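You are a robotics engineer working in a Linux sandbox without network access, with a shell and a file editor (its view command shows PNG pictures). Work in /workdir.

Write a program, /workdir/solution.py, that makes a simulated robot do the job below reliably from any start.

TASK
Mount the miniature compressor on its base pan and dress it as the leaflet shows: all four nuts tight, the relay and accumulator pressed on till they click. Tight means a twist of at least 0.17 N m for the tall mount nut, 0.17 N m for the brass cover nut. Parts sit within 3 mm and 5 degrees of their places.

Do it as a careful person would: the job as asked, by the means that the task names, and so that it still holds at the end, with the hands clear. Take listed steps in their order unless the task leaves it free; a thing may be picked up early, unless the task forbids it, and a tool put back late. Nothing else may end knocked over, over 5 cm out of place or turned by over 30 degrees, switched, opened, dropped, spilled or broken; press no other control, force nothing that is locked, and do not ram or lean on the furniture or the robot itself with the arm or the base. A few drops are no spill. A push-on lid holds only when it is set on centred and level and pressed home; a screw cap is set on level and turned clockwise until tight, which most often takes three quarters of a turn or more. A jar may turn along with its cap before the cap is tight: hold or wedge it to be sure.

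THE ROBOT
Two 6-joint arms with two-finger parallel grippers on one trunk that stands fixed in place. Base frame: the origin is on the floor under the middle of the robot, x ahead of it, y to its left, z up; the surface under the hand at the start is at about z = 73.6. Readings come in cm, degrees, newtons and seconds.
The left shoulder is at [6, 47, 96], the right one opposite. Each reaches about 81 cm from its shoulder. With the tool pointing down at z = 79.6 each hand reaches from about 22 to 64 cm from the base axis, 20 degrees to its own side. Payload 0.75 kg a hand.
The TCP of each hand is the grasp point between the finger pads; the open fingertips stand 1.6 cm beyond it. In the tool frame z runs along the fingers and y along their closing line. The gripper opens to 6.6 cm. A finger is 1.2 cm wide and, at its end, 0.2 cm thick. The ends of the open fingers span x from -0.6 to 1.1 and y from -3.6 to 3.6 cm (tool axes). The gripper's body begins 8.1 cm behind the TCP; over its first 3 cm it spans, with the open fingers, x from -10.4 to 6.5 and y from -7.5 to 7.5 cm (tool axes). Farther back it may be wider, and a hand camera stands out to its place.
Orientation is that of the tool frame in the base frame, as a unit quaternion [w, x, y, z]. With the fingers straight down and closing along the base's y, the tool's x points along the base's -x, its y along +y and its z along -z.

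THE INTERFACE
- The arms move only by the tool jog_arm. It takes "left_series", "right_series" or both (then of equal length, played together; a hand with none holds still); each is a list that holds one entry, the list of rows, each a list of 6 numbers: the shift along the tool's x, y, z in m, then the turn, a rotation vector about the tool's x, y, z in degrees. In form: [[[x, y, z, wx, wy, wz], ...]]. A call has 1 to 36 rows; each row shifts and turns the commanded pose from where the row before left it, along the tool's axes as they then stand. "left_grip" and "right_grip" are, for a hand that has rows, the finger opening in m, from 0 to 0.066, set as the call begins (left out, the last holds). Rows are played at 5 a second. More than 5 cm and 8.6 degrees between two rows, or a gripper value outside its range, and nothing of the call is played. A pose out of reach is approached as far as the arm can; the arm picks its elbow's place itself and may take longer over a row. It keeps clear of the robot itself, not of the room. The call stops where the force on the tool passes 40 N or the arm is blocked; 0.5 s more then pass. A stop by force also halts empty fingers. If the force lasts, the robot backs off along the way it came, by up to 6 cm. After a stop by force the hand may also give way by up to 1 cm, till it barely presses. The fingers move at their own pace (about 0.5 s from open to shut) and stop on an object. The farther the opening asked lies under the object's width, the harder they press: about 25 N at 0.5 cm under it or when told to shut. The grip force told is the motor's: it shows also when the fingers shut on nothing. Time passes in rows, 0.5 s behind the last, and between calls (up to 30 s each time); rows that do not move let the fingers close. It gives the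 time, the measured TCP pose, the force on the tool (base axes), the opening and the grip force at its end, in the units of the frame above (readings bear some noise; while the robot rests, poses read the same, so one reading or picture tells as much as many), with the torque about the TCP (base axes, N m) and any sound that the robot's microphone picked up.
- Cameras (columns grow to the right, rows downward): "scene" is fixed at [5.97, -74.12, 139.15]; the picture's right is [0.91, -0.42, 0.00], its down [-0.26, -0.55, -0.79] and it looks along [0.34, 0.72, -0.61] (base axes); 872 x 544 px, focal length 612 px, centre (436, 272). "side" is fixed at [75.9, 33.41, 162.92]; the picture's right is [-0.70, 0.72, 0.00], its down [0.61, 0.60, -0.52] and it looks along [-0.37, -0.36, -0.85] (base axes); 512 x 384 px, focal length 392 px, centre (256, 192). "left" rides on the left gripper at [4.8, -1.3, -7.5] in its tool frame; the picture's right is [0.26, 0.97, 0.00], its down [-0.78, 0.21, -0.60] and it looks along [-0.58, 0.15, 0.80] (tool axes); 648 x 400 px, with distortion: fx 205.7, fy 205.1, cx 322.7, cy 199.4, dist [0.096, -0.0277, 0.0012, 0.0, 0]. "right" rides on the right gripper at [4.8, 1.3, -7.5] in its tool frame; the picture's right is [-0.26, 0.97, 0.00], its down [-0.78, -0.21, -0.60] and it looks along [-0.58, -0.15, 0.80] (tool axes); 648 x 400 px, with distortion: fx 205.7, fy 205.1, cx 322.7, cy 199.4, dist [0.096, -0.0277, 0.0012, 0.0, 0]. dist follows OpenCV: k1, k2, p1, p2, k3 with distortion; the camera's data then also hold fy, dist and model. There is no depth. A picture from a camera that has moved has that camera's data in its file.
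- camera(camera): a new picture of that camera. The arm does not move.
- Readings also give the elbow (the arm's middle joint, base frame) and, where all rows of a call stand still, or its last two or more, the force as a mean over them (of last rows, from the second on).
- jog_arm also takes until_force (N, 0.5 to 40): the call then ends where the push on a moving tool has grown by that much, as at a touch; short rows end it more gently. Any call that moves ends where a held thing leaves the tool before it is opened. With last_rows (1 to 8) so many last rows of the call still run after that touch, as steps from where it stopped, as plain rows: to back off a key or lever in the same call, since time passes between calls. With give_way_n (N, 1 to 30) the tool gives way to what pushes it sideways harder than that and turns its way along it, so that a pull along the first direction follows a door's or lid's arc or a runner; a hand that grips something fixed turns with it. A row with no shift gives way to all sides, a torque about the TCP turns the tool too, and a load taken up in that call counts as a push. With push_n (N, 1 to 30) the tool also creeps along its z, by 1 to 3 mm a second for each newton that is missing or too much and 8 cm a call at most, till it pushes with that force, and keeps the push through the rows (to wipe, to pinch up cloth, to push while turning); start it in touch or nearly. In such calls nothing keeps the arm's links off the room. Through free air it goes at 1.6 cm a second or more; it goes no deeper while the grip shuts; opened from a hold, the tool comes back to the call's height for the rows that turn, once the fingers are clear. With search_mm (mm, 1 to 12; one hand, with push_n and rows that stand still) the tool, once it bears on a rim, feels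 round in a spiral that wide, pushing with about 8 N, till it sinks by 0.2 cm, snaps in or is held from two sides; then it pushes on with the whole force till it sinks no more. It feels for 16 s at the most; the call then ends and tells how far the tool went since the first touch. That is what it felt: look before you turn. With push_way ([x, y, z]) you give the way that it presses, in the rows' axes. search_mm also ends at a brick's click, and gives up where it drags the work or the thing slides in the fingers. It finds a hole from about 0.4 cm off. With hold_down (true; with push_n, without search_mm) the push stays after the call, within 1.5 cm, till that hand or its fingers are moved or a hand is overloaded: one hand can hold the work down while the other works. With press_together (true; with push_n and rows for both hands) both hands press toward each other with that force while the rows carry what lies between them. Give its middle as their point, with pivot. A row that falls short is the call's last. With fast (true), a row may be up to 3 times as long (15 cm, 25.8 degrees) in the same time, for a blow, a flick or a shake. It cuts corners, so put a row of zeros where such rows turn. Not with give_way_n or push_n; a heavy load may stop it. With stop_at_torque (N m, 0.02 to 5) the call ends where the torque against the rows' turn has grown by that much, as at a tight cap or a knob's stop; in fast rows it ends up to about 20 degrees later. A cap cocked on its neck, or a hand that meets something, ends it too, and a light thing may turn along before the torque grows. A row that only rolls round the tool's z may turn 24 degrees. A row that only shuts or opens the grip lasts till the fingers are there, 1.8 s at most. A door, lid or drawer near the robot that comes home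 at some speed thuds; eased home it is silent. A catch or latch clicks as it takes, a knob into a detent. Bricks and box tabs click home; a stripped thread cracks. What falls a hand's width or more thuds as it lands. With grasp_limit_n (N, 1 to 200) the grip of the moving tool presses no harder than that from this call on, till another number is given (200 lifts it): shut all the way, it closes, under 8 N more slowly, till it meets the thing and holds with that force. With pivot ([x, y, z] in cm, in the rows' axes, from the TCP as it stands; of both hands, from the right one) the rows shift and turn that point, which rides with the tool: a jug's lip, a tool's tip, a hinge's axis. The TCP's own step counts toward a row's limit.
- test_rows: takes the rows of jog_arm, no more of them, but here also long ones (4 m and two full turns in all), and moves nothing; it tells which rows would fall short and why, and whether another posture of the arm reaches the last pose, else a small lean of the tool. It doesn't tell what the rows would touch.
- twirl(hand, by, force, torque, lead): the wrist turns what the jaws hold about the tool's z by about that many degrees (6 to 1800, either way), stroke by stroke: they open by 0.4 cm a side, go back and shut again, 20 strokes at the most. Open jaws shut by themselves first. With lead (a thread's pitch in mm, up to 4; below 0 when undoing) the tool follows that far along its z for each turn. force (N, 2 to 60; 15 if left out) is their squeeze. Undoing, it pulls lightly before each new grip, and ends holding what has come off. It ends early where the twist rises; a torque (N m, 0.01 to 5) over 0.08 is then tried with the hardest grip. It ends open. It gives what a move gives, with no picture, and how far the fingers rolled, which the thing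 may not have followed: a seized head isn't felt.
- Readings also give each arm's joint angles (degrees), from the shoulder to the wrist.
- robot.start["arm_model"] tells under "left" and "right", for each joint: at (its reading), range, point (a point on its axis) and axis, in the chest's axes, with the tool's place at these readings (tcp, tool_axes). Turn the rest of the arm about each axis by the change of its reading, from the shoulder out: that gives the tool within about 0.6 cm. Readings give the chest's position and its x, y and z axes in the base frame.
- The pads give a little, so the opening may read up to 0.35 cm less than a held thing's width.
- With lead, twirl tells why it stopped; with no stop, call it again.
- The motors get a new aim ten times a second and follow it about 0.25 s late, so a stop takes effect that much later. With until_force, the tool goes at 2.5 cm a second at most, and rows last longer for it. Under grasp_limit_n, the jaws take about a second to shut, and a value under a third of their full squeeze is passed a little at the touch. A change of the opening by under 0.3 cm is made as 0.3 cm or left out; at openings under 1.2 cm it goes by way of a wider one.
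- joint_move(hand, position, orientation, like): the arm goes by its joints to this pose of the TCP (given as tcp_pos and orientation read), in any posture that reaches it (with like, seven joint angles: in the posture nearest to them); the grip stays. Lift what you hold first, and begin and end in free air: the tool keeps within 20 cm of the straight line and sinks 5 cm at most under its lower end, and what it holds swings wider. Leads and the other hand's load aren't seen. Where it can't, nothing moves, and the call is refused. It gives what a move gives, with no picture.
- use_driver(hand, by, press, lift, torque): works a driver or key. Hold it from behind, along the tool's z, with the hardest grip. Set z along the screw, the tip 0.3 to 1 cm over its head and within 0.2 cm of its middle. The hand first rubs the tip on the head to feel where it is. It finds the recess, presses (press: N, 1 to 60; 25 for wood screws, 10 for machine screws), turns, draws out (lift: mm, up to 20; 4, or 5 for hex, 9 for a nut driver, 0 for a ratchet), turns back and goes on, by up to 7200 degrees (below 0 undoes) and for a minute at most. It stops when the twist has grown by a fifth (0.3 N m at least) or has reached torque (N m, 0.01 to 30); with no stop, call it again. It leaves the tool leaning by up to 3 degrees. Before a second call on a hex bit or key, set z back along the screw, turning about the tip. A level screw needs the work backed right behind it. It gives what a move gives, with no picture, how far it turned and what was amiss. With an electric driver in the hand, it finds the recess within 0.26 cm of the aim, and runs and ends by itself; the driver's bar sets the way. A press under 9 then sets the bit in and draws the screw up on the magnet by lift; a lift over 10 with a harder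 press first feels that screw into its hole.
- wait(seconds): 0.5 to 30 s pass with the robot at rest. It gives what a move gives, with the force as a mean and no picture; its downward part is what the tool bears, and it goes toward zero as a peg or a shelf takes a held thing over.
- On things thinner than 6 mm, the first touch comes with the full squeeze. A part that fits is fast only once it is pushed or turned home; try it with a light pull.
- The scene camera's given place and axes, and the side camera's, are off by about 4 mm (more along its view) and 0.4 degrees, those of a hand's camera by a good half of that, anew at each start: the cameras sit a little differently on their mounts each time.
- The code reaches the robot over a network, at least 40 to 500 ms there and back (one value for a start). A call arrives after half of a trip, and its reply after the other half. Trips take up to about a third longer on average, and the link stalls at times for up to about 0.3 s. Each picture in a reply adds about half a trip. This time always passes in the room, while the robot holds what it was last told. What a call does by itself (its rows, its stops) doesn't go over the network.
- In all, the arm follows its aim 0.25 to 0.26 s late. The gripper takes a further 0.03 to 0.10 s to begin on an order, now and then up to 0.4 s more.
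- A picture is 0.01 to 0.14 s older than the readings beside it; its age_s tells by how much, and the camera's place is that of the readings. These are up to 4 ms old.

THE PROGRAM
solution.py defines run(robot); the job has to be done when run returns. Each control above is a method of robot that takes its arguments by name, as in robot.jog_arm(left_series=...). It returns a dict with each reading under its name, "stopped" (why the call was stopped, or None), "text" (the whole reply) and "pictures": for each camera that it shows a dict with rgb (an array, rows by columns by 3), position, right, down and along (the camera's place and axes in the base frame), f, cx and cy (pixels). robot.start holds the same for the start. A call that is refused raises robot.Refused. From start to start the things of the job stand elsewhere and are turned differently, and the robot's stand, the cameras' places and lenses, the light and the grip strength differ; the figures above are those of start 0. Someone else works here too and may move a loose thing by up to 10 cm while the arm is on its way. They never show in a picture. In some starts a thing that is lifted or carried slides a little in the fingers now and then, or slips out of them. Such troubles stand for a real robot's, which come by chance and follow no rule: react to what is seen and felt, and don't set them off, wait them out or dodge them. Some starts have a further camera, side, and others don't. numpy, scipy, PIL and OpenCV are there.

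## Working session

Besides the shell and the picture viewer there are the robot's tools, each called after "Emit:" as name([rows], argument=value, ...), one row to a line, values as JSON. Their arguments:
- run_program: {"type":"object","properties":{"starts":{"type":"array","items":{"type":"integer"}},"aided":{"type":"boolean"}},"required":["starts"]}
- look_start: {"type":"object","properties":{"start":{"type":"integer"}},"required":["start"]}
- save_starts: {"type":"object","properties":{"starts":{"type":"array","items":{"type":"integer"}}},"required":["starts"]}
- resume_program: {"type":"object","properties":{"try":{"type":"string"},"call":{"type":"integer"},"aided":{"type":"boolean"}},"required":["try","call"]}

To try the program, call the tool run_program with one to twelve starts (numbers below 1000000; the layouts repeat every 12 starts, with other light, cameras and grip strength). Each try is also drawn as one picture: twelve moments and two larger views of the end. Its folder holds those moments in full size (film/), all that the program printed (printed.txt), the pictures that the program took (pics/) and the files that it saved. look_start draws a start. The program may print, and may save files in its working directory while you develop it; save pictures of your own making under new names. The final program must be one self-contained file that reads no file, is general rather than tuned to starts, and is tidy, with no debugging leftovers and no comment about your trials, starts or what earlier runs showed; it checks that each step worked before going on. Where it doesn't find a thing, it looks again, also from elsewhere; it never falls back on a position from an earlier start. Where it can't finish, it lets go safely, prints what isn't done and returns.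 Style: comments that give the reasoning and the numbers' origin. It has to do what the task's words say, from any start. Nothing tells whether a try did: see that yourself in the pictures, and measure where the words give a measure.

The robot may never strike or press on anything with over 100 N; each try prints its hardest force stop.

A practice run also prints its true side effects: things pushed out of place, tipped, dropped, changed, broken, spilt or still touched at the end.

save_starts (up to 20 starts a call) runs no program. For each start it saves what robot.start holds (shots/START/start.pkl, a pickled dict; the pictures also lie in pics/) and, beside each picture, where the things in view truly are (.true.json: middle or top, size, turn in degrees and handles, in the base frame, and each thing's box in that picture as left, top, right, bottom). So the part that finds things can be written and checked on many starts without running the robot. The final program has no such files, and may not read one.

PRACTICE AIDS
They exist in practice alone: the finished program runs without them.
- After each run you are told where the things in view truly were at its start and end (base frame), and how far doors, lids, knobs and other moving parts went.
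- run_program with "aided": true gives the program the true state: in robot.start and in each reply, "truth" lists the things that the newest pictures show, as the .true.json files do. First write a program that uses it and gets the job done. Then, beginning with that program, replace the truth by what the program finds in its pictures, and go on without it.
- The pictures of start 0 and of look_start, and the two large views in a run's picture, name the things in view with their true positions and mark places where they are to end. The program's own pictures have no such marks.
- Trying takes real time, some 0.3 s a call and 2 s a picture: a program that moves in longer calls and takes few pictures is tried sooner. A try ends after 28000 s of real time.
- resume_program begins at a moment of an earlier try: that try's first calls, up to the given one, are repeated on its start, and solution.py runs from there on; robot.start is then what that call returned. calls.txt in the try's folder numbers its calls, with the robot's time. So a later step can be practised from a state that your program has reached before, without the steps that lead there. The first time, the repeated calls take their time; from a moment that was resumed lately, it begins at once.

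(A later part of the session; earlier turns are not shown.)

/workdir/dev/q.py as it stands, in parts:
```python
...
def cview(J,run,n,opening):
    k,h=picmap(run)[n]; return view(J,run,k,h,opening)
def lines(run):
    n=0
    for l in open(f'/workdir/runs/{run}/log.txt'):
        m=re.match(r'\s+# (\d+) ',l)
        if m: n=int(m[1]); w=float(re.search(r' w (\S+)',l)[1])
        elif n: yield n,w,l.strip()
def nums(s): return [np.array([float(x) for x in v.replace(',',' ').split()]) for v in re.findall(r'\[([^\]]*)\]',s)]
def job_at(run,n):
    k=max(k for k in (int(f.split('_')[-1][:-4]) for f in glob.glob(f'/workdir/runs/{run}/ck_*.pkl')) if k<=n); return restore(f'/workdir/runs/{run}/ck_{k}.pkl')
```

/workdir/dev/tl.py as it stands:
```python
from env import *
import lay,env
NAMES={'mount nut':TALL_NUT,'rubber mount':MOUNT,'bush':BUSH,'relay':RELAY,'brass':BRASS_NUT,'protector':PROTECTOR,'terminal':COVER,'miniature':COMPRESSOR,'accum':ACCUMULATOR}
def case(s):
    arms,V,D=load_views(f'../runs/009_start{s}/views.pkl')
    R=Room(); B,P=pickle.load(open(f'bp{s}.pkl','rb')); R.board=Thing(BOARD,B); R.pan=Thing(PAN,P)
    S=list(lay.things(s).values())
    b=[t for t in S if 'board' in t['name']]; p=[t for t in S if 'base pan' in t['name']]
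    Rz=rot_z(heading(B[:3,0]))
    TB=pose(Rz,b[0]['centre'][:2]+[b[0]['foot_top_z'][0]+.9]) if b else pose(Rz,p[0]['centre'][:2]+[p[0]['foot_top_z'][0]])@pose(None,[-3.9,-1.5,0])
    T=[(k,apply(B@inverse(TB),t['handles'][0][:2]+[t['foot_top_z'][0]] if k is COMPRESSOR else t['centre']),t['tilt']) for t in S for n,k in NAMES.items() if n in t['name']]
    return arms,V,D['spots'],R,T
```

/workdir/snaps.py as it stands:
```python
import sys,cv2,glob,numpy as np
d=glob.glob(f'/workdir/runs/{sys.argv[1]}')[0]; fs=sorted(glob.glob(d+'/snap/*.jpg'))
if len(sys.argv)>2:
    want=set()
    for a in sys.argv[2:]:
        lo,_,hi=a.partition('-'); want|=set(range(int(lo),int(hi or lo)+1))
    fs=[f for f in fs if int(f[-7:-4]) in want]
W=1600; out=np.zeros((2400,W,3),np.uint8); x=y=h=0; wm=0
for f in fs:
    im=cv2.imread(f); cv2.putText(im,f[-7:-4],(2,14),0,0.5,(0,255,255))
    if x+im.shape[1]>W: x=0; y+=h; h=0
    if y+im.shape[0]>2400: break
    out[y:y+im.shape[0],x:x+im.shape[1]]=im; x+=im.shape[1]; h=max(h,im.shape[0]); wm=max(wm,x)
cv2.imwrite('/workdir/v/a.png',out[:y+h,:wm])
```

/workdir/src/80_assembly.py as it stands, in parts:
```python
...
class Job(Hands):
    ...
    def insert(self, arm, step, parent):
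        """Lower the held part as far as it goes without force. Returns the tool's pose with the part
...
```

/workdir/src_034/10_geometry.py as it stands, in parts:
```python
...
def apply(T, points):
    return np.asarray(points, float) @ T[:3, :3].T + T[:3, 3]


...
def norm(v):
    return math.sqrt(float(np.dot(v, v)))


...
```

View /workdir/runs/034_start45/film.png

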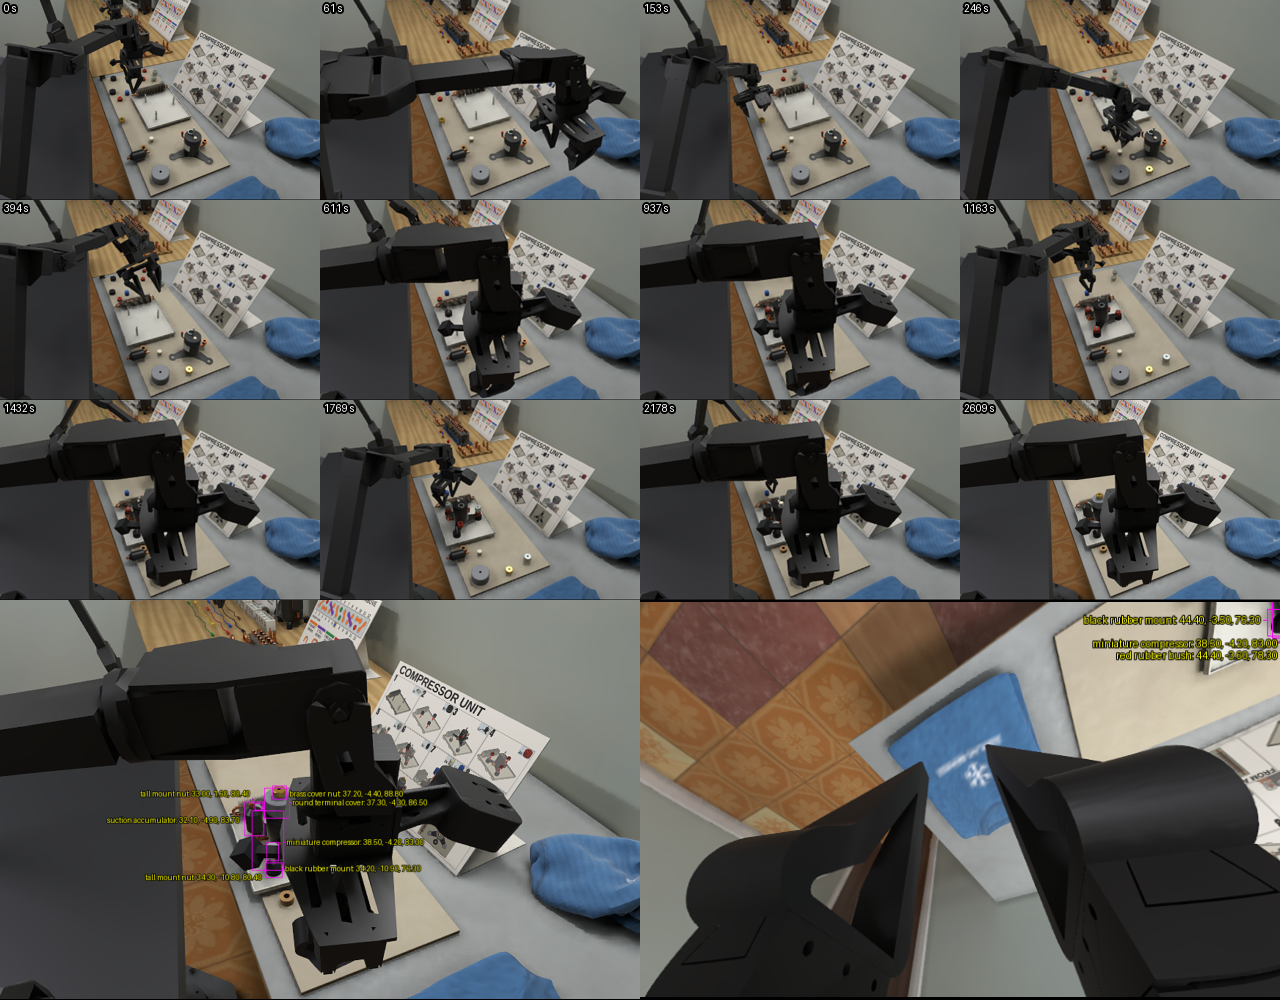

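```bash
cd /workdir && W=170 ./lq 034_start46 54 500 | grep -v "^ *lower \|take miss\|drawn\|refit rubber\|hold False.*t[01]$" | tail -62
```

```text
 set down 0.19
 refit pan [0.11 0.06 0.12] [-0.1 -0.02 -0.09] 0.55 824 snap11
# 202 j r 4 {'grasp_limit_n': 200, 'right_grip': 0.0} 521.60 [50.65, -7.84, 80.16] F [-1.7, -2.1, -1.5] w 0.76 30.10 
 refit pan [ 0.01 -0.08 -0.08] [ 0.04 -0.05 -0.33] 0.47 3574 snap12
found accumulator [ -5.07 -25. 1.63] 90.14 82.90 0.53 6 tried 0 0.00
PAN [ 0.8 -5.94 0.08] [ 0.01 -0.15 0.71] 1.29
CHECKPOINT 2 268 cpu 103.97
INSPECT rubber mount [39.62 9.35 75.3 ] [-0.05 -0.06 -0.01] 0.19 0.81 128.21 snap13 TRUE [40.4, 9.4, 75.3] y-178 t0
LEG rubber mount [39.62 9.35 75.3 ] right [-0.5 0. -0.87] goal [ 57.16 -11.2 76.48] [-0. 0. 1.] cpu 105.26
 refit pan [0.06 0.07 0.09] [ 0.01 0.01 -0.22] 0.63 768 snap14
# 294 j r 6 {'grasp_limit_n': 8, 'right_grip': 0.0} 744.60 [39.46, 10.03, 76.41] F [2.6, 4.2, -0.6] w 2.89 6.60 
 hold True [39.42 9.32 77.2 ] 0.26 TRUE [40.1, 9.2, 77.3] y-177 t0
 refit pan [ 0.02 0.01 -0. ] [-0. -0. -0.07] 0.63 118 snap18
 above [-0.01 -0.06 4.93] TRUE [58.0, -11.4, 81.5] y-166 t0
 lowered [0.13 0.04 0.25] [-5.7 -3.3 1.9] TRUE [58.1, -11.2, 76.8] y-164 t0
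MOUNTED rubber mount [ 57.21 -11.16 76.58] TRUE [58.1, -11.2, 76.5] y-164 t0
CHECKPOINT 3 318 cpu 105.84
INSPECT rubber mount [40.67 20.56 74.92] [-0.02 -0.04 0.04] 23.21 0.77 114.95 snap21 TRUE [41.4, 20.6, 74.9] y37 t23
LEG rubber mount [40.67 20.56 74.92] left [ 0.34 0. -0.94] goal [47.89 -2.88 76.54] [-0. 0. 1.] cpu 107.02
 refit pan [-0.01 -0.1 -0.11] [0.27 0.07 0.3 ] 0.59 723 snap22
# 341 j l 6 {'grasp_limit_n': 8, 'left_grip': 0.0} 837.00 [41.36, 20.05, 76.02] F [0.5, 0.2, 0.4] w 2.81 5.40 
 hold False [40.63 20.63 76.81] 22.18 TRUE [41.3, 20.6, 76.9] y36 t22
 hold False [47.95 -2.59 82.16] 1.38 TRUE [48.7, -2.5, 82.3] y140 t2
 refit pan [ 0.06 -0.01 0. ] [ 0. -0. -0.06] 0.75 48 snap26
 above [0.01 0.06 4.72] TRUE [48.8, -2.9, 81.3] y140 t1
 lowered [ 0.04 -0.3 1.96] [-0.2 1.6 6.2] TRUE [48.7, -3.0, 78.8] y139 t4
MOUNTED rubber mount [47.85 -3.01 76.46] TRUE [48.7, -2.9, 76.5] y140 t0
CHECKPOINT 4 369 cpu 107.58
INSPECT rubber mount [54.21 34.77 74.97] [ 0. -0.02 0.01] 22.75 0.73 108.35 snap29 TRUE [55.0, 34.8, 74.9] y20 t23
LEG rubber mount [54.21 34.77 74.97] left [ 0.64 0. -0.77] stop [47.34 -9.23 76.38] [-0. 0. 1.] cpu 109.59
# 384 j l 6 {'grasp_limit_n': 8, 'left_grip': 0.0} 915.90 [54.77, 33.96, 75.94] F [-1.0, 0.4, 2.1] w 2.86 8.00 
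 hold False [54.08 34.93 76.68] 22.44 TRUE [54.8, 35.0, 76.8] y21 t22
 set down -0.03
INSPECT rubber mount [47.31 -8.97 76.52] [-0.02 0.05 0.18] 0.53 0.56 72.58 snap32 TRUE [48.1, -9.1, 76.5] y-83 t0
LEG rubber mount [47.31 -8.97 76.52] right [-0.17 0. -0.98] goal [ 45.4 -15.24 76.42] [-0. -0. 1.] cpu 110.92
 refit pan [0.02 0.08 0.14] [-0.14 -0.13 -0.3 ] 0.58 702 snap33
# 420 j r 6 {'grasp_limit_n': 8, 'right_grip': 0.0} 1011.40 [47.81, -8.27, 77.44] F [-0.4, -1.5, 2.8] w 2.81 7.30 
 hold True [47.18 -9.02 78.28] 0.35 TRUE [47.9, -9.1, 78.3] y-84 t0
 refit pan [ 0.01 -0.02 -0. ] [-0. 0. 0.16] 0.63 158 snap37
 above [0.08 0.01 4.76] TRUE [46.2, -15.2, 81.4] y-98 t1
 lowered [0.16 0.11 0.19] [-1.1 0. 0.7] TRUE [46.3, -15.2, 76.8] y-100 t0
MOUNTED rubber mount [ 45.39 -15.12 76.56] TRUE [46.3, -15.2, 76.5] y-100 t0
CHECKPOINT 5 445 cpu 111.47
INSPECT compressor [ 54.29 -29.55 74.54] [-0.01 -0.04 0.11] 0.27 0.58 209.60 snap40 TRUE [55.1, -29.6, 79.9] y170 t0
LEG compressor [ 54.29 -29.55 74.54] right [ 0.34 0. -0.94] goal [50.16 -9.74 77.58] [-0. -0. 1.] cpu 120.76
 refit compressor [-0.02 0.04 -0. ] [ 0.05 -0.04 0.1 ] 0.62 254 snap41
# 460 j r 4 {'grasp_limit_n': 200, 'right_grip': 0.0} 1094.20 [55.15, -28.33, 80.98] F [0.9, 1.0, 2.6] w 5.70 30.10 
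 slid [-0.58 -0.21 0. ] [-0.93 -0.36 0.12] 0.00 [ 8.9 4.4 -8.7]
 refit compressor [-0.1 -0.01 0.07] [ 0.2 -0.86 -0.47] 0.63 184 snap42
 refit compressor [-0.08 0. 0.11] [-0.73 -0.17 0.16] 0.59 176 snap43
 hold False [ 50.91 -11.22 78.17] 4.96 TRUE [52.0, -11.0, 83.4] y-102 t5
 refit pan [ 0.03 0.05 -0. ] [-0. -0. 0.05] 0.56 97 snap44
 above [ 0.04 -0.07 2.87] TRUE [52.1, -9.6, 84.8] y-124 t12
 stuck [0.71 0.66 1.14] [-1.1 1.5 4.2] TRUE [52.5, -8.9, 83.2] y-124 t8
# 487 j r 2 {'push_n': 9, 'search_mm': 2.5, 'push_way': [-0.318, -0.034, 0.947]} 1153.80 [50.71, -8.08, 84.84] F [-8.9, -6.5, 3.0] w 5.72 29.80 | the right tool went sinc
 lowered [-0.7 0.02 0.67] [ 2.6 2.5 -4.5] TRUE [51.7, -9.4, 82.7] y-121 t5
 refit compressor [-0.02 -0. 0.03] [-0.19 -0.49 -0.05] 0.14 183 snap45
 trouble over the seat the compressor does not sit in the fingers as it should
TROUBLE the compressor does not sit in the fingers as it should 
# 496 j r 4 {'right_grip': 0.066} 1173.70 [30.79, 8.65, 80.86] F [0.4, 2.2, 0.6] w 6.59 0.00 | heard: thud
DRAW left [-4.6 4.74 4.5 ] [-6.39 12.5 -0.23] [-9.11 4.12 -0.01] -11.84 ['brass nut', 'compressor']
LEG compressor [31.37 9.66 74.4 ] left [-0.34 0. -0.94] stop [58.96 45.04 73.33] [-0. 0. 1.] cpu 131.03
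```

```bash
cd /workdir && ./lg 034_start46 459 497 | cut -c1-170; python3 snaps.py 034_start46 42 43 45
```

```text
# 459 j r 12 1092.40 [55.14, -28.32, 80.97] F [-0.4, -0.8, 0.9] w 6.56 0.00 
 take miss [-0.06 0.01 0.03]
# 460 j r 4 {'grasp_limit_n': 200, 'right_grip': 0.0} 1094.20 [55.15, -28.33, 80.98] F [0.9, 1.0, 2.6] w 5.70 30.10 
# 461 j r 4 1095.80 [54.32, -28.71, 81.05] F [8.9, 4.4, -8.7] w 5.70 29.70 
 slid [-0.58 -0.21 0. ] [-0.93 -0.36 0.12] 0.00 [ 8.9 4.4 -8.7]
# 462 j r 7 1098.00 [54.34, -28.77, 83.08] F [1.5, 1.2, -9.6] w 5.70 29.70 
 refit compressor [-0.1 -0.01 0.07] [ 0.2 -0.86 -0.47] 0.63 184 snap42
 hold False [ 53.31 -29.97 76.63] 0.88 TRUE [54.3, -30.0, 82.0] y170 t0
# 464 j r 28 1105.00 [51.07, -9.96, 84.75] F [12.1, 9.1, -9.9] w 5.70 29.80 
 WATCHDOG [ 1.29 -4.2 0. 0.4 -0.06 1.05] [-0.22 -0.27 0.35 0.07 -0.17 -0.24]
# 465 joint_move r 0 1106.00 [51.09, -9.97, 84.73] F [14.3, 10.2, -6.9] w 5.70 30.20 
 refit compressor [-0.08 0. 0.11] [-0.73 -0.17 0.16] 0.59 176 snap43
 hold False [ 50.91 -11.22 78.17] 4.96 TRUE [52.0, -11.0, 83.4] y-102 t5
 refit pan [ 0.03 0.05 -0. ] [-0. -0. 0.05] 0.56 97 snap44
# 467 j r 8 1108.90 [53.41, -9.44, 87.52] F [-7.7, -12.5, -6.6] w 5.75 29.70 
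 WATCHDOG [ 2.25 0.57 -0.71 0.62 -0.31 -1.02] [ 0.3 -1.2 0.37 0.23 -0.2 0.14]
# 468 joint_move r 0 1109.90 [53.41, -9.44, 87.52] F [-6.1, -12.4, -6.3] w 5.75 29.90 
# 469 j r 11 1112.90 [53.64, -9.19, 87.79] F [-8.3, -15.3, -4.2] w 5.78 29.80 
 WATCHDOG [ 2.26 0.66 -0.21 0.44 -0.44 -0.24] [ 1.2 -0.97 0.08 0.48 -0.32 -0.27]
# 470 joint_move r 0 1113.90 [53.66, -9.17, 87.8] F [-7.7, -14.5, -4.8] w 5.75 29.80 
# 471 j r 12 1117.10 [53.56, -9.01, 87.6] F [-2.6, -8.8, -1.9] w 5.78 30.40 
 WATCHDOG [ 2.17 0.46 -0.18 0.17 -0.19 -0.05] [ 1.2 -0.73 0.04 0.65 -0.51 -0.3 ]
# 472 joint_move r 0 1118.10 [53.56, -9.01, 87.6] F [-1.0, -9.1, -2.0] w 5.78 29.90 
# 473 j r 11 1121.10 [53.29, -8.87, 87.24] F [-9.1, -15.4, -4.0] w 5.78 29.60 
 WATCHDOG [ 1.88 0.2 -0.31 0.19 -0.29 -0.27] [ 1.2 -0.54 -0.03 0.72 -0.59 -0.33]
# 474 joint_move r 0 1122.10 [53.28, -8.87, 87.24] F [-8.0, -13.7, -3.9] w 5.78 30.30 
# 475 j r 1 1123.20 [50.39, -7.48, 86.79] F [-5.9, -10.6, -6.3] w 5.81 30.00 
# 476 j r 6 1125.20 [51.21, -6.97, 87.34] F [-9.9, -12.2, -3.7] w 5.75 30.30 
 WATCHDOG [-0.77 0.23 0.25 -0.43 -2.69 -2.67] [ 2.33 -0.46 -0.17 0.7 1.89 0.55]
# 477 joint_move r 0 1126.10 [51.21, -6.96, 87.34] F [-9.6, -12.5, -3.5] w 5.75 29.90 
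# 478 j r 1 1127.10 [50.1, -6.62, 87.13] F [-1.9, -0.7, -5.6] w 5.75 29.80 
# 479 j r 1 1128.10 [50.44, -8.21, 87.02] F [-4.6, -5.8, -6.2] w 5.75 30.10 
# 480 j r 1 1129.10 [50.51, -8.33, 87.0] F [-1.6, -2.4, -4.8] w 5.75 30.00 
# 481 j r 1 1130.10 [50.72, -8.64, 87.0] F [-5.9, -6.6, -6.2] w 5.75 30.20 
# 482 j r 1 1131.10 [50.76, -8.59, 87.0] F [-5.4, -6.4, -5.8] w 5.75 30.20 
 above [ 0.04 -0.07 2.87] TRUE [52.1, -9.6, 84.8] y-124 t12
# 483 j r 3 1132.50 [51.42, -7.95, 86.34] F [-0.4, -0.6, -5.0] w 5.75 29.60 
 lower 2.47 [1.04 0.74 2.18] [-0.4 -0.6 -5. ]
# 484 j r 3 1133.80 [51.24, -8.0, 85.8] F [0.5, 1.1, -5.0] w 5.75 29.60 
 lower 2.07 [0.86 0.66 1.64] [ 0.5 1.1 -5. ]
# 485 j r 3 1135.30 [51.2, -8.0, 85.6] F [-0.6, -0.4, -4.4] w 5.75 30.10 
 lower 1.67 [0.84 0.67 1.44] [-0.6 -0.4 -4.4]
# 486 j r 3 1136.60 [51.02, -7.95, 85.3] F [-1.1, 1.5, 4.2] w 5.75 29.90 
 lower 1.27 [0.71 0.66 1.14] [-1.1 1.5 4.2]
 stuck [0.71 0.66 1.14] [-1.1 1.5 4.2] TRUE [52.5, -8.9, 83.2] y-124 t8
# 487 j r 2 {'push_n': 9, 'search_mm': 2.5, 'push_way': [-0.318, -0.034, 0.947]} 1153.80 [50.71, -8.08, 84.84] F [-8.9, -6.5, 3.0] w 5.72 29.80 | the right tool went sinc
# 488 joint_move r 0 1154.90 [50.01, -8.58, 84.79] F [2.6, 2.5, -4.5] w 5.72 29.60 
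 lowered [-0.7 0.02 0.67] [ 2.6 2.5 -4.5] TRUE [51.7, -9.4, 82.7] y-121 t5
# 489 j r 4 1156.50 [49.55, -9.36, 84.67] F [4.7, 2.8, -6.9] w 5.70 29.90 
# 490 j r 9 1159.10 [49.36, -9.33, 87.87] F [-6.1, -6.9, -6.3] w 5.67 29.20 
 refit compressor [-0.02 -0. 0.03] [-0.19 -0.49 -0.05] 0.14 183 snap45
 trouble over the seat the compressor does not sit in the fingers as it should
TROUBLE the compressor does not sit in the fingers as it should 
# 492 j r 6 1161.50 [49.36, -9.33, 87.87] F [-6.7, -6.2, -6.6] w 5.67 29.50 
# 493 j r 31 1169.10 [30.61, 6.16, 81.73] F [-2.6, -7.0, -3.4] w 5.67 29.80 
# 494 j r 3 1170.50 [31.13, 8.79, 80.35] F [-0.9, 3.0, 5.6] w 5.67 29.40 
 lower 6.49 [-19.44 -38.83 5.37] [-0.9 3. 5.6]
# 495 j r 4 1172.10 [30.98, 8.46, 80.36] F [3.5, 7.4, 3.2] w 5.64 28.70 
# 496 j r 4 {'right_grip': 0.066} 1173.70 [30.79, 8.65, 80.86] F [0.4, 2.2, 0.6] w 6.59 0.00 | heard: thud
# 497 j r 17 1177.90 [30.29, 7.44, 88.77] F [0.7, 1.4, -3.3] w 6.59 0.10 
 WATCHDOG [-0.04 1.15 -2.96 -0.62 0.2 1.36] [-0.07 0.18 -0.02 0.64 1.2 -1.2 ]
```

```bash
cd /workdir && cat > /tmp/a.py <<'E'
import sys; sys.path.insert(0,'/workdir/dev')
from q import *
for d in sorted(glob.glob('runs/03[234]_*')):
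    run=d[5:]; L=list(lines(run))
    for i,(n,w,l) in enumerate(L):
        if l.startswith('LEG compressor') and 'goal' in l:
            goal=nums(l)[2]; hs=[(n,l) for n,w,l in L[i:i+14] if l.startswith('hold')][:2]
            wd=[nums(l)[0][1] for n,w,l in L[i:i+14] if l.startswith('WATCH') and len(hs)>1 and n<=hs[1][0]]
            if len(hs)<2: continue
            J=job_at(run,n); out=[]
            for n,l in hs:
                v=cview(J,run,n+1,5.7); out.append(round(norm((apply(v.tool,[0,0,-6])-v.arm.chain.shoulder)[:2]),1)); out.append(round(v.q[1],1))
            print(run,v.arm.hand,out,'short by',round(goal[2]+4.8-nums(hs[1][1])[0][2],2),wd)
E
python3 /tmp/a.py
```

```text
032_start12 right [44.7, np.float64(22.3), 51.3, np.float64(29.3)] short by 0.3 []
032_start13 right [51.6, np.float64(31.4), 54.2, np.float64(30.3)] short by 0.12 []
032_start14 right [51.4, np.float64(37.0), 51.6, np.float64(37.2)] short by 0.15 []
032_start15 right [51.3, np.float64(32.0), 49.2, np.float64(27.1)] short by 0.13 []
032_start16 right [39.8, np.float64(19.1), 53.1, np.float64(35.5)] short by -0.18 []
032_start18 right [43.4, np.float64(28.5), 53.1, np.float64(35.2)] short by 0.02 []
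032_start19 right [35.4, np.float64(16.5), 52.0, np.float64(32.8)] short by 0.06 []
032_start20 right [44.6, np.float64(28.1), 51.7, np.float64(31.9)] short by -0.05 []
032_start21 right [51.5, np.float64(41.7), 52.1, np.float64(36.4)] short by 0.25 []
032_start22 right [38.5, np.float64(24.4), 52.2, np.float64(33.4)] short by 0.2 []
033_start24 right [45.1, np.float64(21.5), 51.5, np.float64(28.7)] short by 0.28 []
033_start25 right [51.3, np.float64(32.2), 54.2, np.float64(31.6)] short by 0.31 []
033_start26 right [51.4, np.float64(37.2), 51.6, np.float64(37.2)] short by 0.06 []
033_start27 right [51.1, np.float64(31.6), 48.9, np.float64(24.7)] short by 0.38 [np.float64(-0.28)]
033_start28 right [39.8, np.float64(19.1), 51.5, np.float64(32.2)] short by 0.16 []
033_start29 right [51.0, np.float64(29.3), 54.6, np.float64(31.3)] short by 0.1 []
033_start30 right [43.5, np.float64(28.4), 51.5, np.float64(32.0)] short by 0.21 []
033_start31 right [35.3, np.float64(15.3), 51.9, np.float64(32.6)] short by 0.23 []
033_start32 right [44.2, np.float64(26.3), 51.8, np.float64(33.4)] short by 0.01 []
033_start33 right [51.4, np.float64(40.8), 51.9, np.float64(35.5)] short by 0.16 []
033_start34 right [38.4, np.float64(22.8), 52.1, np.float64(32.2)] short by 0.06 []
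033_start35 right [52.0, np.float64(36.9), 58.0, np.float64(39.5)] short by 0.07 []
034_start36 right [44.9, np.float64(21.1), 51.5, np.float64(28.4)] short by 0.12 []
034_start37 right [51.8, np.float64(31.1), 54.8, np.float64(31.2)] short by 0.13 []
034_start38 right [51.2, np.float64(37.7), 51.2, np.float64(36.7)] short by 0.25 []
034_start39 right [51.2, np.float64(32.3), 49.3, np.float64(27.8)] short by 0.25 []
034_start40 right [39.5, np.float64(15.8), 51.9, np.float64(33.4)] short by 0.04 []
034_start41 right [51.3, np.float64(32.0), 54.7, np.float64(33.3)] short by 0.54 []
034_start42 right [43.3, np.float64(27.5), 51.4, np.float64(31.4)] short by 0.23 []
034_start43 right [35.2, np.float64(17.4), 52.0, np.float64(33.8)] short by 0.36 []
034_start44 right [44.2, np.float64(26.1), 51.5, np.float64(32.7)] short by 0.33 []
034_start45 right [51.5, np.float64(41.5), 52.1, np.float64(36.3)] short by 0.14 []
034_start46 right [51.2, np.float64(45.3), 56.0, np.float64(44.2)] short by 4.21 [np.float64(-4.2)]
```

```bash
cd /workdir && W=170 ./lq 034_start47 0 440 | grep -v "^ *lower \|take miss\|drawn\|refit [^p]\|hold False.*t[01]$\|^# " | tail -62
```

```text
found relay [ 2.84 27.55 1.15] 0.72 51.10 0.58 6 tried 0 0.00
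found brass nut [-11.87 -11.88 0.84] 4.58 51.89 0.62 6 tried 0 0.00
found accumulator [-13.62 -19.01 1.62] 89.36 67.16 0.49 6 tried 34 0.55
found rubber mount [ 6.78 36.88 0.62] 28.68 55.79 0.58 6 tried 0 0.00
found rubber mount [14.05 37.24 0.5 ] 23.19 53.37 0.62 6 tried 0 0.00
found rubber mount [-9.74 18.14 0.93] 0.30 89.99 0.73 6 tried 0 0.00
found tall nut [10.28 19.76 1.39] 1.37 37.53 0.46 6 tried 53 0.71
found tall nut [-14.58 -2.46 0.83] 171.65 13.21 0.33 6 tried 53 0.71
found tall nut [17.74 32.61 0.38] 86.11 12.68 0.36 6 tried 53 0.71
found cover [-16.12 -29.94 1.24] 10.91 79.16 0.52 6 tried 13 0.35
found protector [-17.83 19.37 0.69] 96.90 13.27 0.36 6 tried 38 0.65
CHECKPOINT 1 54 cpu 51.55
DRAW right [-4.6 -7.74 4.5 ] [-8.32 -7.76 0.05] [-3.91 -5.72 -0. ] -17.39 ['brass nut', 'accumulator', 'tall nut']
LEG cover [ 51.97 -32.62 77.01] right [ 0.5 0. -0.87] stop [48.34 5.06 77.19] [-0. 0. 1.] cpu 60.91
INSPECT cover [ 51.92 -32.69 77.09] [-0.05 -0.07 0.08] 12.65 0.58 77.05 snap1 TRUE [51.3, -33.0, 76.8] y29 t12
LEG cover [ 51.92 -32.69 77.09] right [ 0.5 0. -0.87] stop [48.34 5.06 77.19] [-0. 0. 1.] cpu 62.73
LEG cover [ 51.92 -32.69 77.09] right [ 0.5 0. -0.87] stop [48.34 5.06 77.19] [-0. 0. 1.] cpu 63.95
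 hold False [ 51.94 -32.56 79.08] 12.79 TRUE [51.4, -32.9, 78.9] y29 t13
 set down 0.12
INSPECT cover [48.6 5.43 77.2 ] [ 0.02 0.11 -0.12] 0.41 0.62 90.19 snap4 TRUE [48.1, 5.1, 77.1] y-90 t0
LEG cover [48.6 5.43 77.2 ] left [-0.17 0. -0.98] stop [47.25 21.8 77.16] [-0. 0. 1.] cpu 65.08
 set down 0.04
LEG brass nut [ 51.71 -14.08 76.58] right [-0.64 0. -0.77] stop [45.43 10.52 76.47] [-0. 0. 1.] cpu 80.16
INSPECT brass nut [ 51.71 -14.08 76.62] [ 0. -0. 0.05] 2.79 0.54 53.93 snap7 TRUE [51.2, -14.5, 76.4] y167 t0
LEG brass nut [ 51.71 -14.08 76.62] right [-0.64 0. -0.77] stop [45.43 10.52 76.47] [-0. 0. 1.] cpu 81.39
LEG brass nut [ 51.71 -14.08 76.62] right [-0.64 0. -0.77] stop [45.43 10.52 76.47] [-0. 0. 1.] cpu 82.03
 set down 0.04
INSPECT accumulator [ 51.71 -21.47 77.52] [-0.03 -0.06 0.15] 90.60 0.55 97.00 snap10 TRUE [51.1, -21.8, 77.2] y-4 t90
PAN [ 3.95 1.51 -0.07] [ 0.04 -0.01 -0.08] -8.71
DRAW right [-4.6 -7.74 4.5 ] [-9.77 -6.06 0.04] [-4.4 -4.34 -0. ] -22.49 ['tall nut']
INSPECT tall nut [47.01 -5.46 76.44] [ 0.21 0.13 -0.1 ] 178.62 0.34 24.61 snap11 TRUE [38.6, 15.0, 76.0] y-75 t90
 refit pan [ 0.01 -0. -0.02] [0.02 0.02 0.01] 0.48 3060 snap12
found tall nut [-14.45 -2.51 0.78] 174.26 14.50 0.34 6 tried 51 0.71
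INSPECT tall nut [47.05 -5.52 76.45] [ 0.11 0.08 -0.04] 177.56 0.35 25.77 snap13 TRUE [38.6, 15.0, 76.0] y-75 t90
found tall nut [ 1.98 -34. 0.98] 92.08 -0.93 0.23 6 tried 51 0.71
INSPECT tall nut [65.62 22.01 76.96] [ 0.09 0.01 -0.15] 1.11 0.49 54.81 snap14 TRUE [65.1, 21.5, 76.9] y-175 t0
 refit pan [-0.01 0.01 0.16] [-0.01 0.07 0.31] 0.62 734 snap15
 refit pan [ 0.07 0.37 -0.12] [-0.05 0.03 0.39] 0.48 3444 snap16
PAN [-4.01 -3.94 -0.02] [ 0.01 0.12 -21.38] 1.05
DRAW right [-9.35 1. 2.05] [-3.37 -2.97 0.01] [-7.4 -4.58 -0. ] -11.95 ['accumulator']
INSPECT accumulator [ 51.69 -21.49 77.52] [-0.02 -0.02 -0. ] 90.25 0.52 88.98 snap17 TRUE [51.1, -21.8, 77.2] y-4 t90
PAN [-4.01 -3.94 -0.02] [ 0.01 0.12 -21.38] -1.95
CHECKPOINT 2 317 cpu 148.39
INSPECT rubber mount [46.45 15.52 76.6 ] [-0.04 -0.05 0.01] 1.10 0.70 97.70 snap18 TRUE [46.0, 15.1, 76.5] y-9 t0
LEG cover [47.28 21.83 77.2 ] left [ 0. 0. -1.] stop [43.61 23.98 77.14] [-0. 0. 1.] cpu 155.72
INSPECT cover [47.31 21.8 77.14] [ 0.03 -0.04 -0.06] 0.43 0.57 72.40 snap19 TRUE [46.8, 21.4, 77.1] y-75 t0
LEG cover [47.31 21.8 77.14] left [ 0. 0. -1.] stop [43.61 23.98 77.14] [-0. 0. 1.] cpu 156.68
 set down -0.03
INSPECT rubber mount [46.45 15.53 76.58] [-0. 0.01 -0.02] 0.28 0.77 111.10 snap22 TRUE [46.0, 15.1, 76.5] y-9 t0
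LEG brass nut [45.53 10.59 76.51] left [ 0. 0. -1.] stop [49.44 31.62 76.45] [-0. 0. 1.] cpu 164.34
INSPECT brass nut [45.42 10.43 76.42] [-0.12 -0.17 -0.09] 5.48 0.52 52.15 snap23 TRUE [44.9, 10.1, 76.4] y152 t0
LEG brass nut [45.42 10.43 76.42] left [ 0. 0. -1.] stop [49.44 31.62 76.45] [-0. 0. 1.] cpu 165.29
 set down -0.10
INSPECT rubber mount [46.46 15.53 76.57] [ 0. -0. -0.01] 0.40 0.72 99.66 snap26 TRUE [46.0, 15.1, 76.5] y-9 t0
LEG cover [43.73 23.95 77.11] left [ 0. 0. -1.] stop [42.52 28.35 77.13] [-0. 0. 1.] cpu 172.74
INSPECT cover [43.71 24. 77.16] [-0.02 0.06 0.05] 0.25 0.58 77.20 snap27 TRUE [43.2, 23.6, 77.1] y-73 t0
LEG cover [43.71 24. 77.16] left [ 0. 0. -1.] stop [42.52 28.35 77.13] [-0. 0. 1.] cpu 173.60
 set down 0.02
INSPECT rubber mount [46.46 15.53 76.56] [ 0. 0. -0.01] 0.48 0.66 82.16 snap30 TRUE [46.0, 15.1, 76.5] y-9 t0
TROUBLE the fingers cannot get at the rubber mount 
INSPECT rubber mount [46.47 15.53 76.57] [0.01 0. 0.01] 0.30 0.68 87.29 snap31 TRUE [46.0, 15.1, 76.5] y-9 t0
TROUBLE the fingers cannot get at the rubber mount 
```

```bash
cd /workdir && cat dev/dry.py; cat dev/main.py
```

```text
from tl import *
import sys,traceback
class Dry(Job):
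    def __init__(self,arms,R):
        self.arms,self.room,self.sighted=arms,R,None; self.legs=[]; self.looks=0; self.placed={}; self.unmoved=[]
        for a in arms: a.q=PARK.copy(); a.held=None; a.opening=6.6
    def go(self,arm,way,**o): arm.q=way[-1]
    def look_round(self,centre,subject=None,count=3,distance=15.,arm=None):
        for a in self.arms: a.look=lambda:None; a.set_opening=lambda o,a=a:setattr(a,'opening',o)
        v=super().look_round(centre,subject,count,distance,arm); self.looks+=len(v)
        if len(v)<count: self.legs.append(f'FEW{len(v)}')
    def inspect(self,p): self.look_round(apply(p.T,p.kind.middle),p,4,11.5+1.5*p.kind.span); return True
    def sight(self,arm,parent):
        if self.sighted!=(arm,parent): self.look_round(apply(parent.T, STUD_CIRCLE + 5 * UP if parent is self.room.pan else 7 * UP), None, 4, 18, arm); self.sighted=arm,parent
    def take_stock(self,r=()): pass
    def take(self,arm,part,st,hold):
        c,tool=st.best_tool(arm,hold); arm.opening=opening_for(part.kind,hold); self.travel(arm,backed_off(tool,part.kind.standoff))
        arm.held,arm.hold=part,inverse(tool)@part.T
        if part.kind is COMPRESSOR and arm.overreach(tool): w=self.plan_slide(arm,part,arm.overreach(tool))[0]; tool=shifted(tool,w); self.legs.append(f'SLIDE{w[:2].round()}{arm.overreach(tool):.1f}')
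        arm.q=arm.joints_for(shifted(tool,2*UP)); arm.opening=part.kind.width(hold)
        self.legs.append(f'{part.kind.name.split()[-1][:3] if part.kind is not BRASS_NUT else "bra"}:{arm.hand[0]}{angle(tool[:3,2],-UP):.0f}'+(f'({c:.0f})' if c>2.5 else ''))
    def set_down(self,arm,st):
        arm.held.stopovers.append(st.T); c,tool=st.best_tool(arm,arm.hold,10); self.travel(arm,shifted(tool,st.rise*UP)); p=arm.held; p.T=tool@arm.hold; arm.held=None
        arm.q=arm.joints_for(backed_off(tool,p.kind.standoff)); self.legs[-1]+=f'>{angle(tool[:3,2],-UP):.0f}'+('L' if abs(p.T[2,2])<.5 else '')+(f'({c:.0f})' if c>2.5 else '')
        if p.kind is COMPRESSOR: self.legs[-1]+=f'OVER{arm.overreach(tool):.1f}'
    def draw_pan(self,arm,handle,way):
        c,tool=self.pan_grip(arm,handle,way); B=inverse(self.room.board.T)@self.drawn(handle,way)
        self.legs.append(f'[DRAW {c:.1f} {arm.hand[0]} {handle.round()} lean{angle(tool[:3,2],-UP):.0f} {abs(tool[:3,1]@unit(way)):.1f} asl{angle(way[:2],(arm.chain.shoulder-tool[:3,3])[:2]):.0f}-> {B[:2,3].round(1)} {rotvec(B)[2]:.0f}]'); self.room.move(self.room.pan,self.drawn(handle,way))
    def mount(self,step):
        room=self.room; parent = room.pan if step.on_pan else next(part for part in room.parts if part.kind is COMPRESSOR)
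        self.bring_pan_near(); arm=self.fetch(step,parent); p=arm.held; self.set_down(arm,self.goal(step,p,parent)); p.parent=parent; self.placed[step]=1; self.legs[-1]+='!'
env.LOG=open('/tmp/dry.txt','w')
for arg in sys.argv[1:]:
    s=int(arg.split(':')[0])
    arms,V,sp,R,T=case(s); R0=env._U(open(f'room{s}.pkl','rb')).load(); R.clutter=R0.clutter; t=time.process_time()
    for k,p,tilt in T:
        m=min((m for m in R0.parts if m.kind is k),key=lambda m:norm(m.at-p))
        if norm(m.at-p)>0.8 or abs(angle(m.axis,UP)-tilt)>8 or tilt==0 and k is not COMPRESSOR: m=Thing(k.shape,pose(R.board.T[:3,:3]@rot_z(77*s)@rot_y(tilt),p),k)
        m.parent=None; R.parts.append(m)
    for k,(n,*_) in KIT.items():
        for m in R0.parts:
            if m.kind is k and len(R.loose(k))<n and all(norm(m.at-o.at)>2 for o in R.parts): m.parent=None; R.parts.append(m)
    for m in R.parts: m.stopovers=[]
    if ':' in arg:
        M=pickle.load(open(f'bp{arg.split(":")[1]}.pkl','rb'))[0]@inverse(R.board.T); R.clutter=apply(M,R.clutter)
        for th in R.things(): th.T=M@th.T
        s=arg.replace(':','_')
    J=Dry(arms,R)
    try:
        J.bring_pan_near()
        for st in STEPS: J.mount(st)
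    except Exception as e: J.legs.append(str([(p.kind.name,round(norm((p.at-J.nearer_arm(p.at).chain.shoulder)[:2]),1),round(angle(p.axis,UP))) for p in R.loose() if p.kind.name in str(e)])+'TROUBLE '+str(e)+' '+'/'.join(f.name for f in traceback.extract_tb(e.__traceback__)))
    im=np.full((420,640,3),255,np.uint8); Bi=inverse(R.board.T); P=lambda p:(lambda p:(int(340-p[1]*6.5),int(190-p[0]*6.5)))(apply(Bi,p))
    for th in R.things():
        for p in apply(th.T,th.shape.skin): cv2.circle(im,P(p),1,(0,0,0) if not th.kind else (0,0,200),-1)
        if th.kind: cv2.putText(im,th.kind.name[:3],P(th.at),0,0.4,(200,0,0))
    for p in [*R.clutter,*R.lane]: cv2.circle(im,P(p),0,(0,160,0),-1)
    for a in arms:
        for r in (57,68): cv2.circle(im,P(a.chain.shoulder),int(r*6.5),(255,150,0))
    cv2.putText(im,str(s),(5,20),0,0.7,(0,0,0)); cv2.imwrite(f'/workdir/v/dry{s}.png',im)
    print(f'L{s} cpu {time.process_time()-t:.0f} legs {len(J.legs)} looks {J.looks}',' '.join(J.legs),flush=True)
def run(robot):
    global LOG; LOG=open('log.txt','w')
    import traceback
    if RESUME: job=restore('/workdir/runs/'+RESUME,robot)
    else: job=Job(Logged(robot)); job.next=0
    todo=[('explore',),('bring_pan_near',)]+[('mount',s) for s in STEPS]
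    try:
        while job.next<min(UPTO,len(todo)):
            t=todo[job.next]
            if job.next not in SKIP: job.attempt(getattr(job,t[0]),*t[1:])
            job.next+=1
            checkpoint(job,str(job.next))
        print('DONE',job.robot.n,job.robot.last['clock'],time.process_time())
    except Trouble as t: print('GAVE UP',job.next,t); log('GAVE UP',t)
    except Exception: print(traceback.format_exc()[-600:]); log(traceback.format_exc()); return
    job.withdraw()
```

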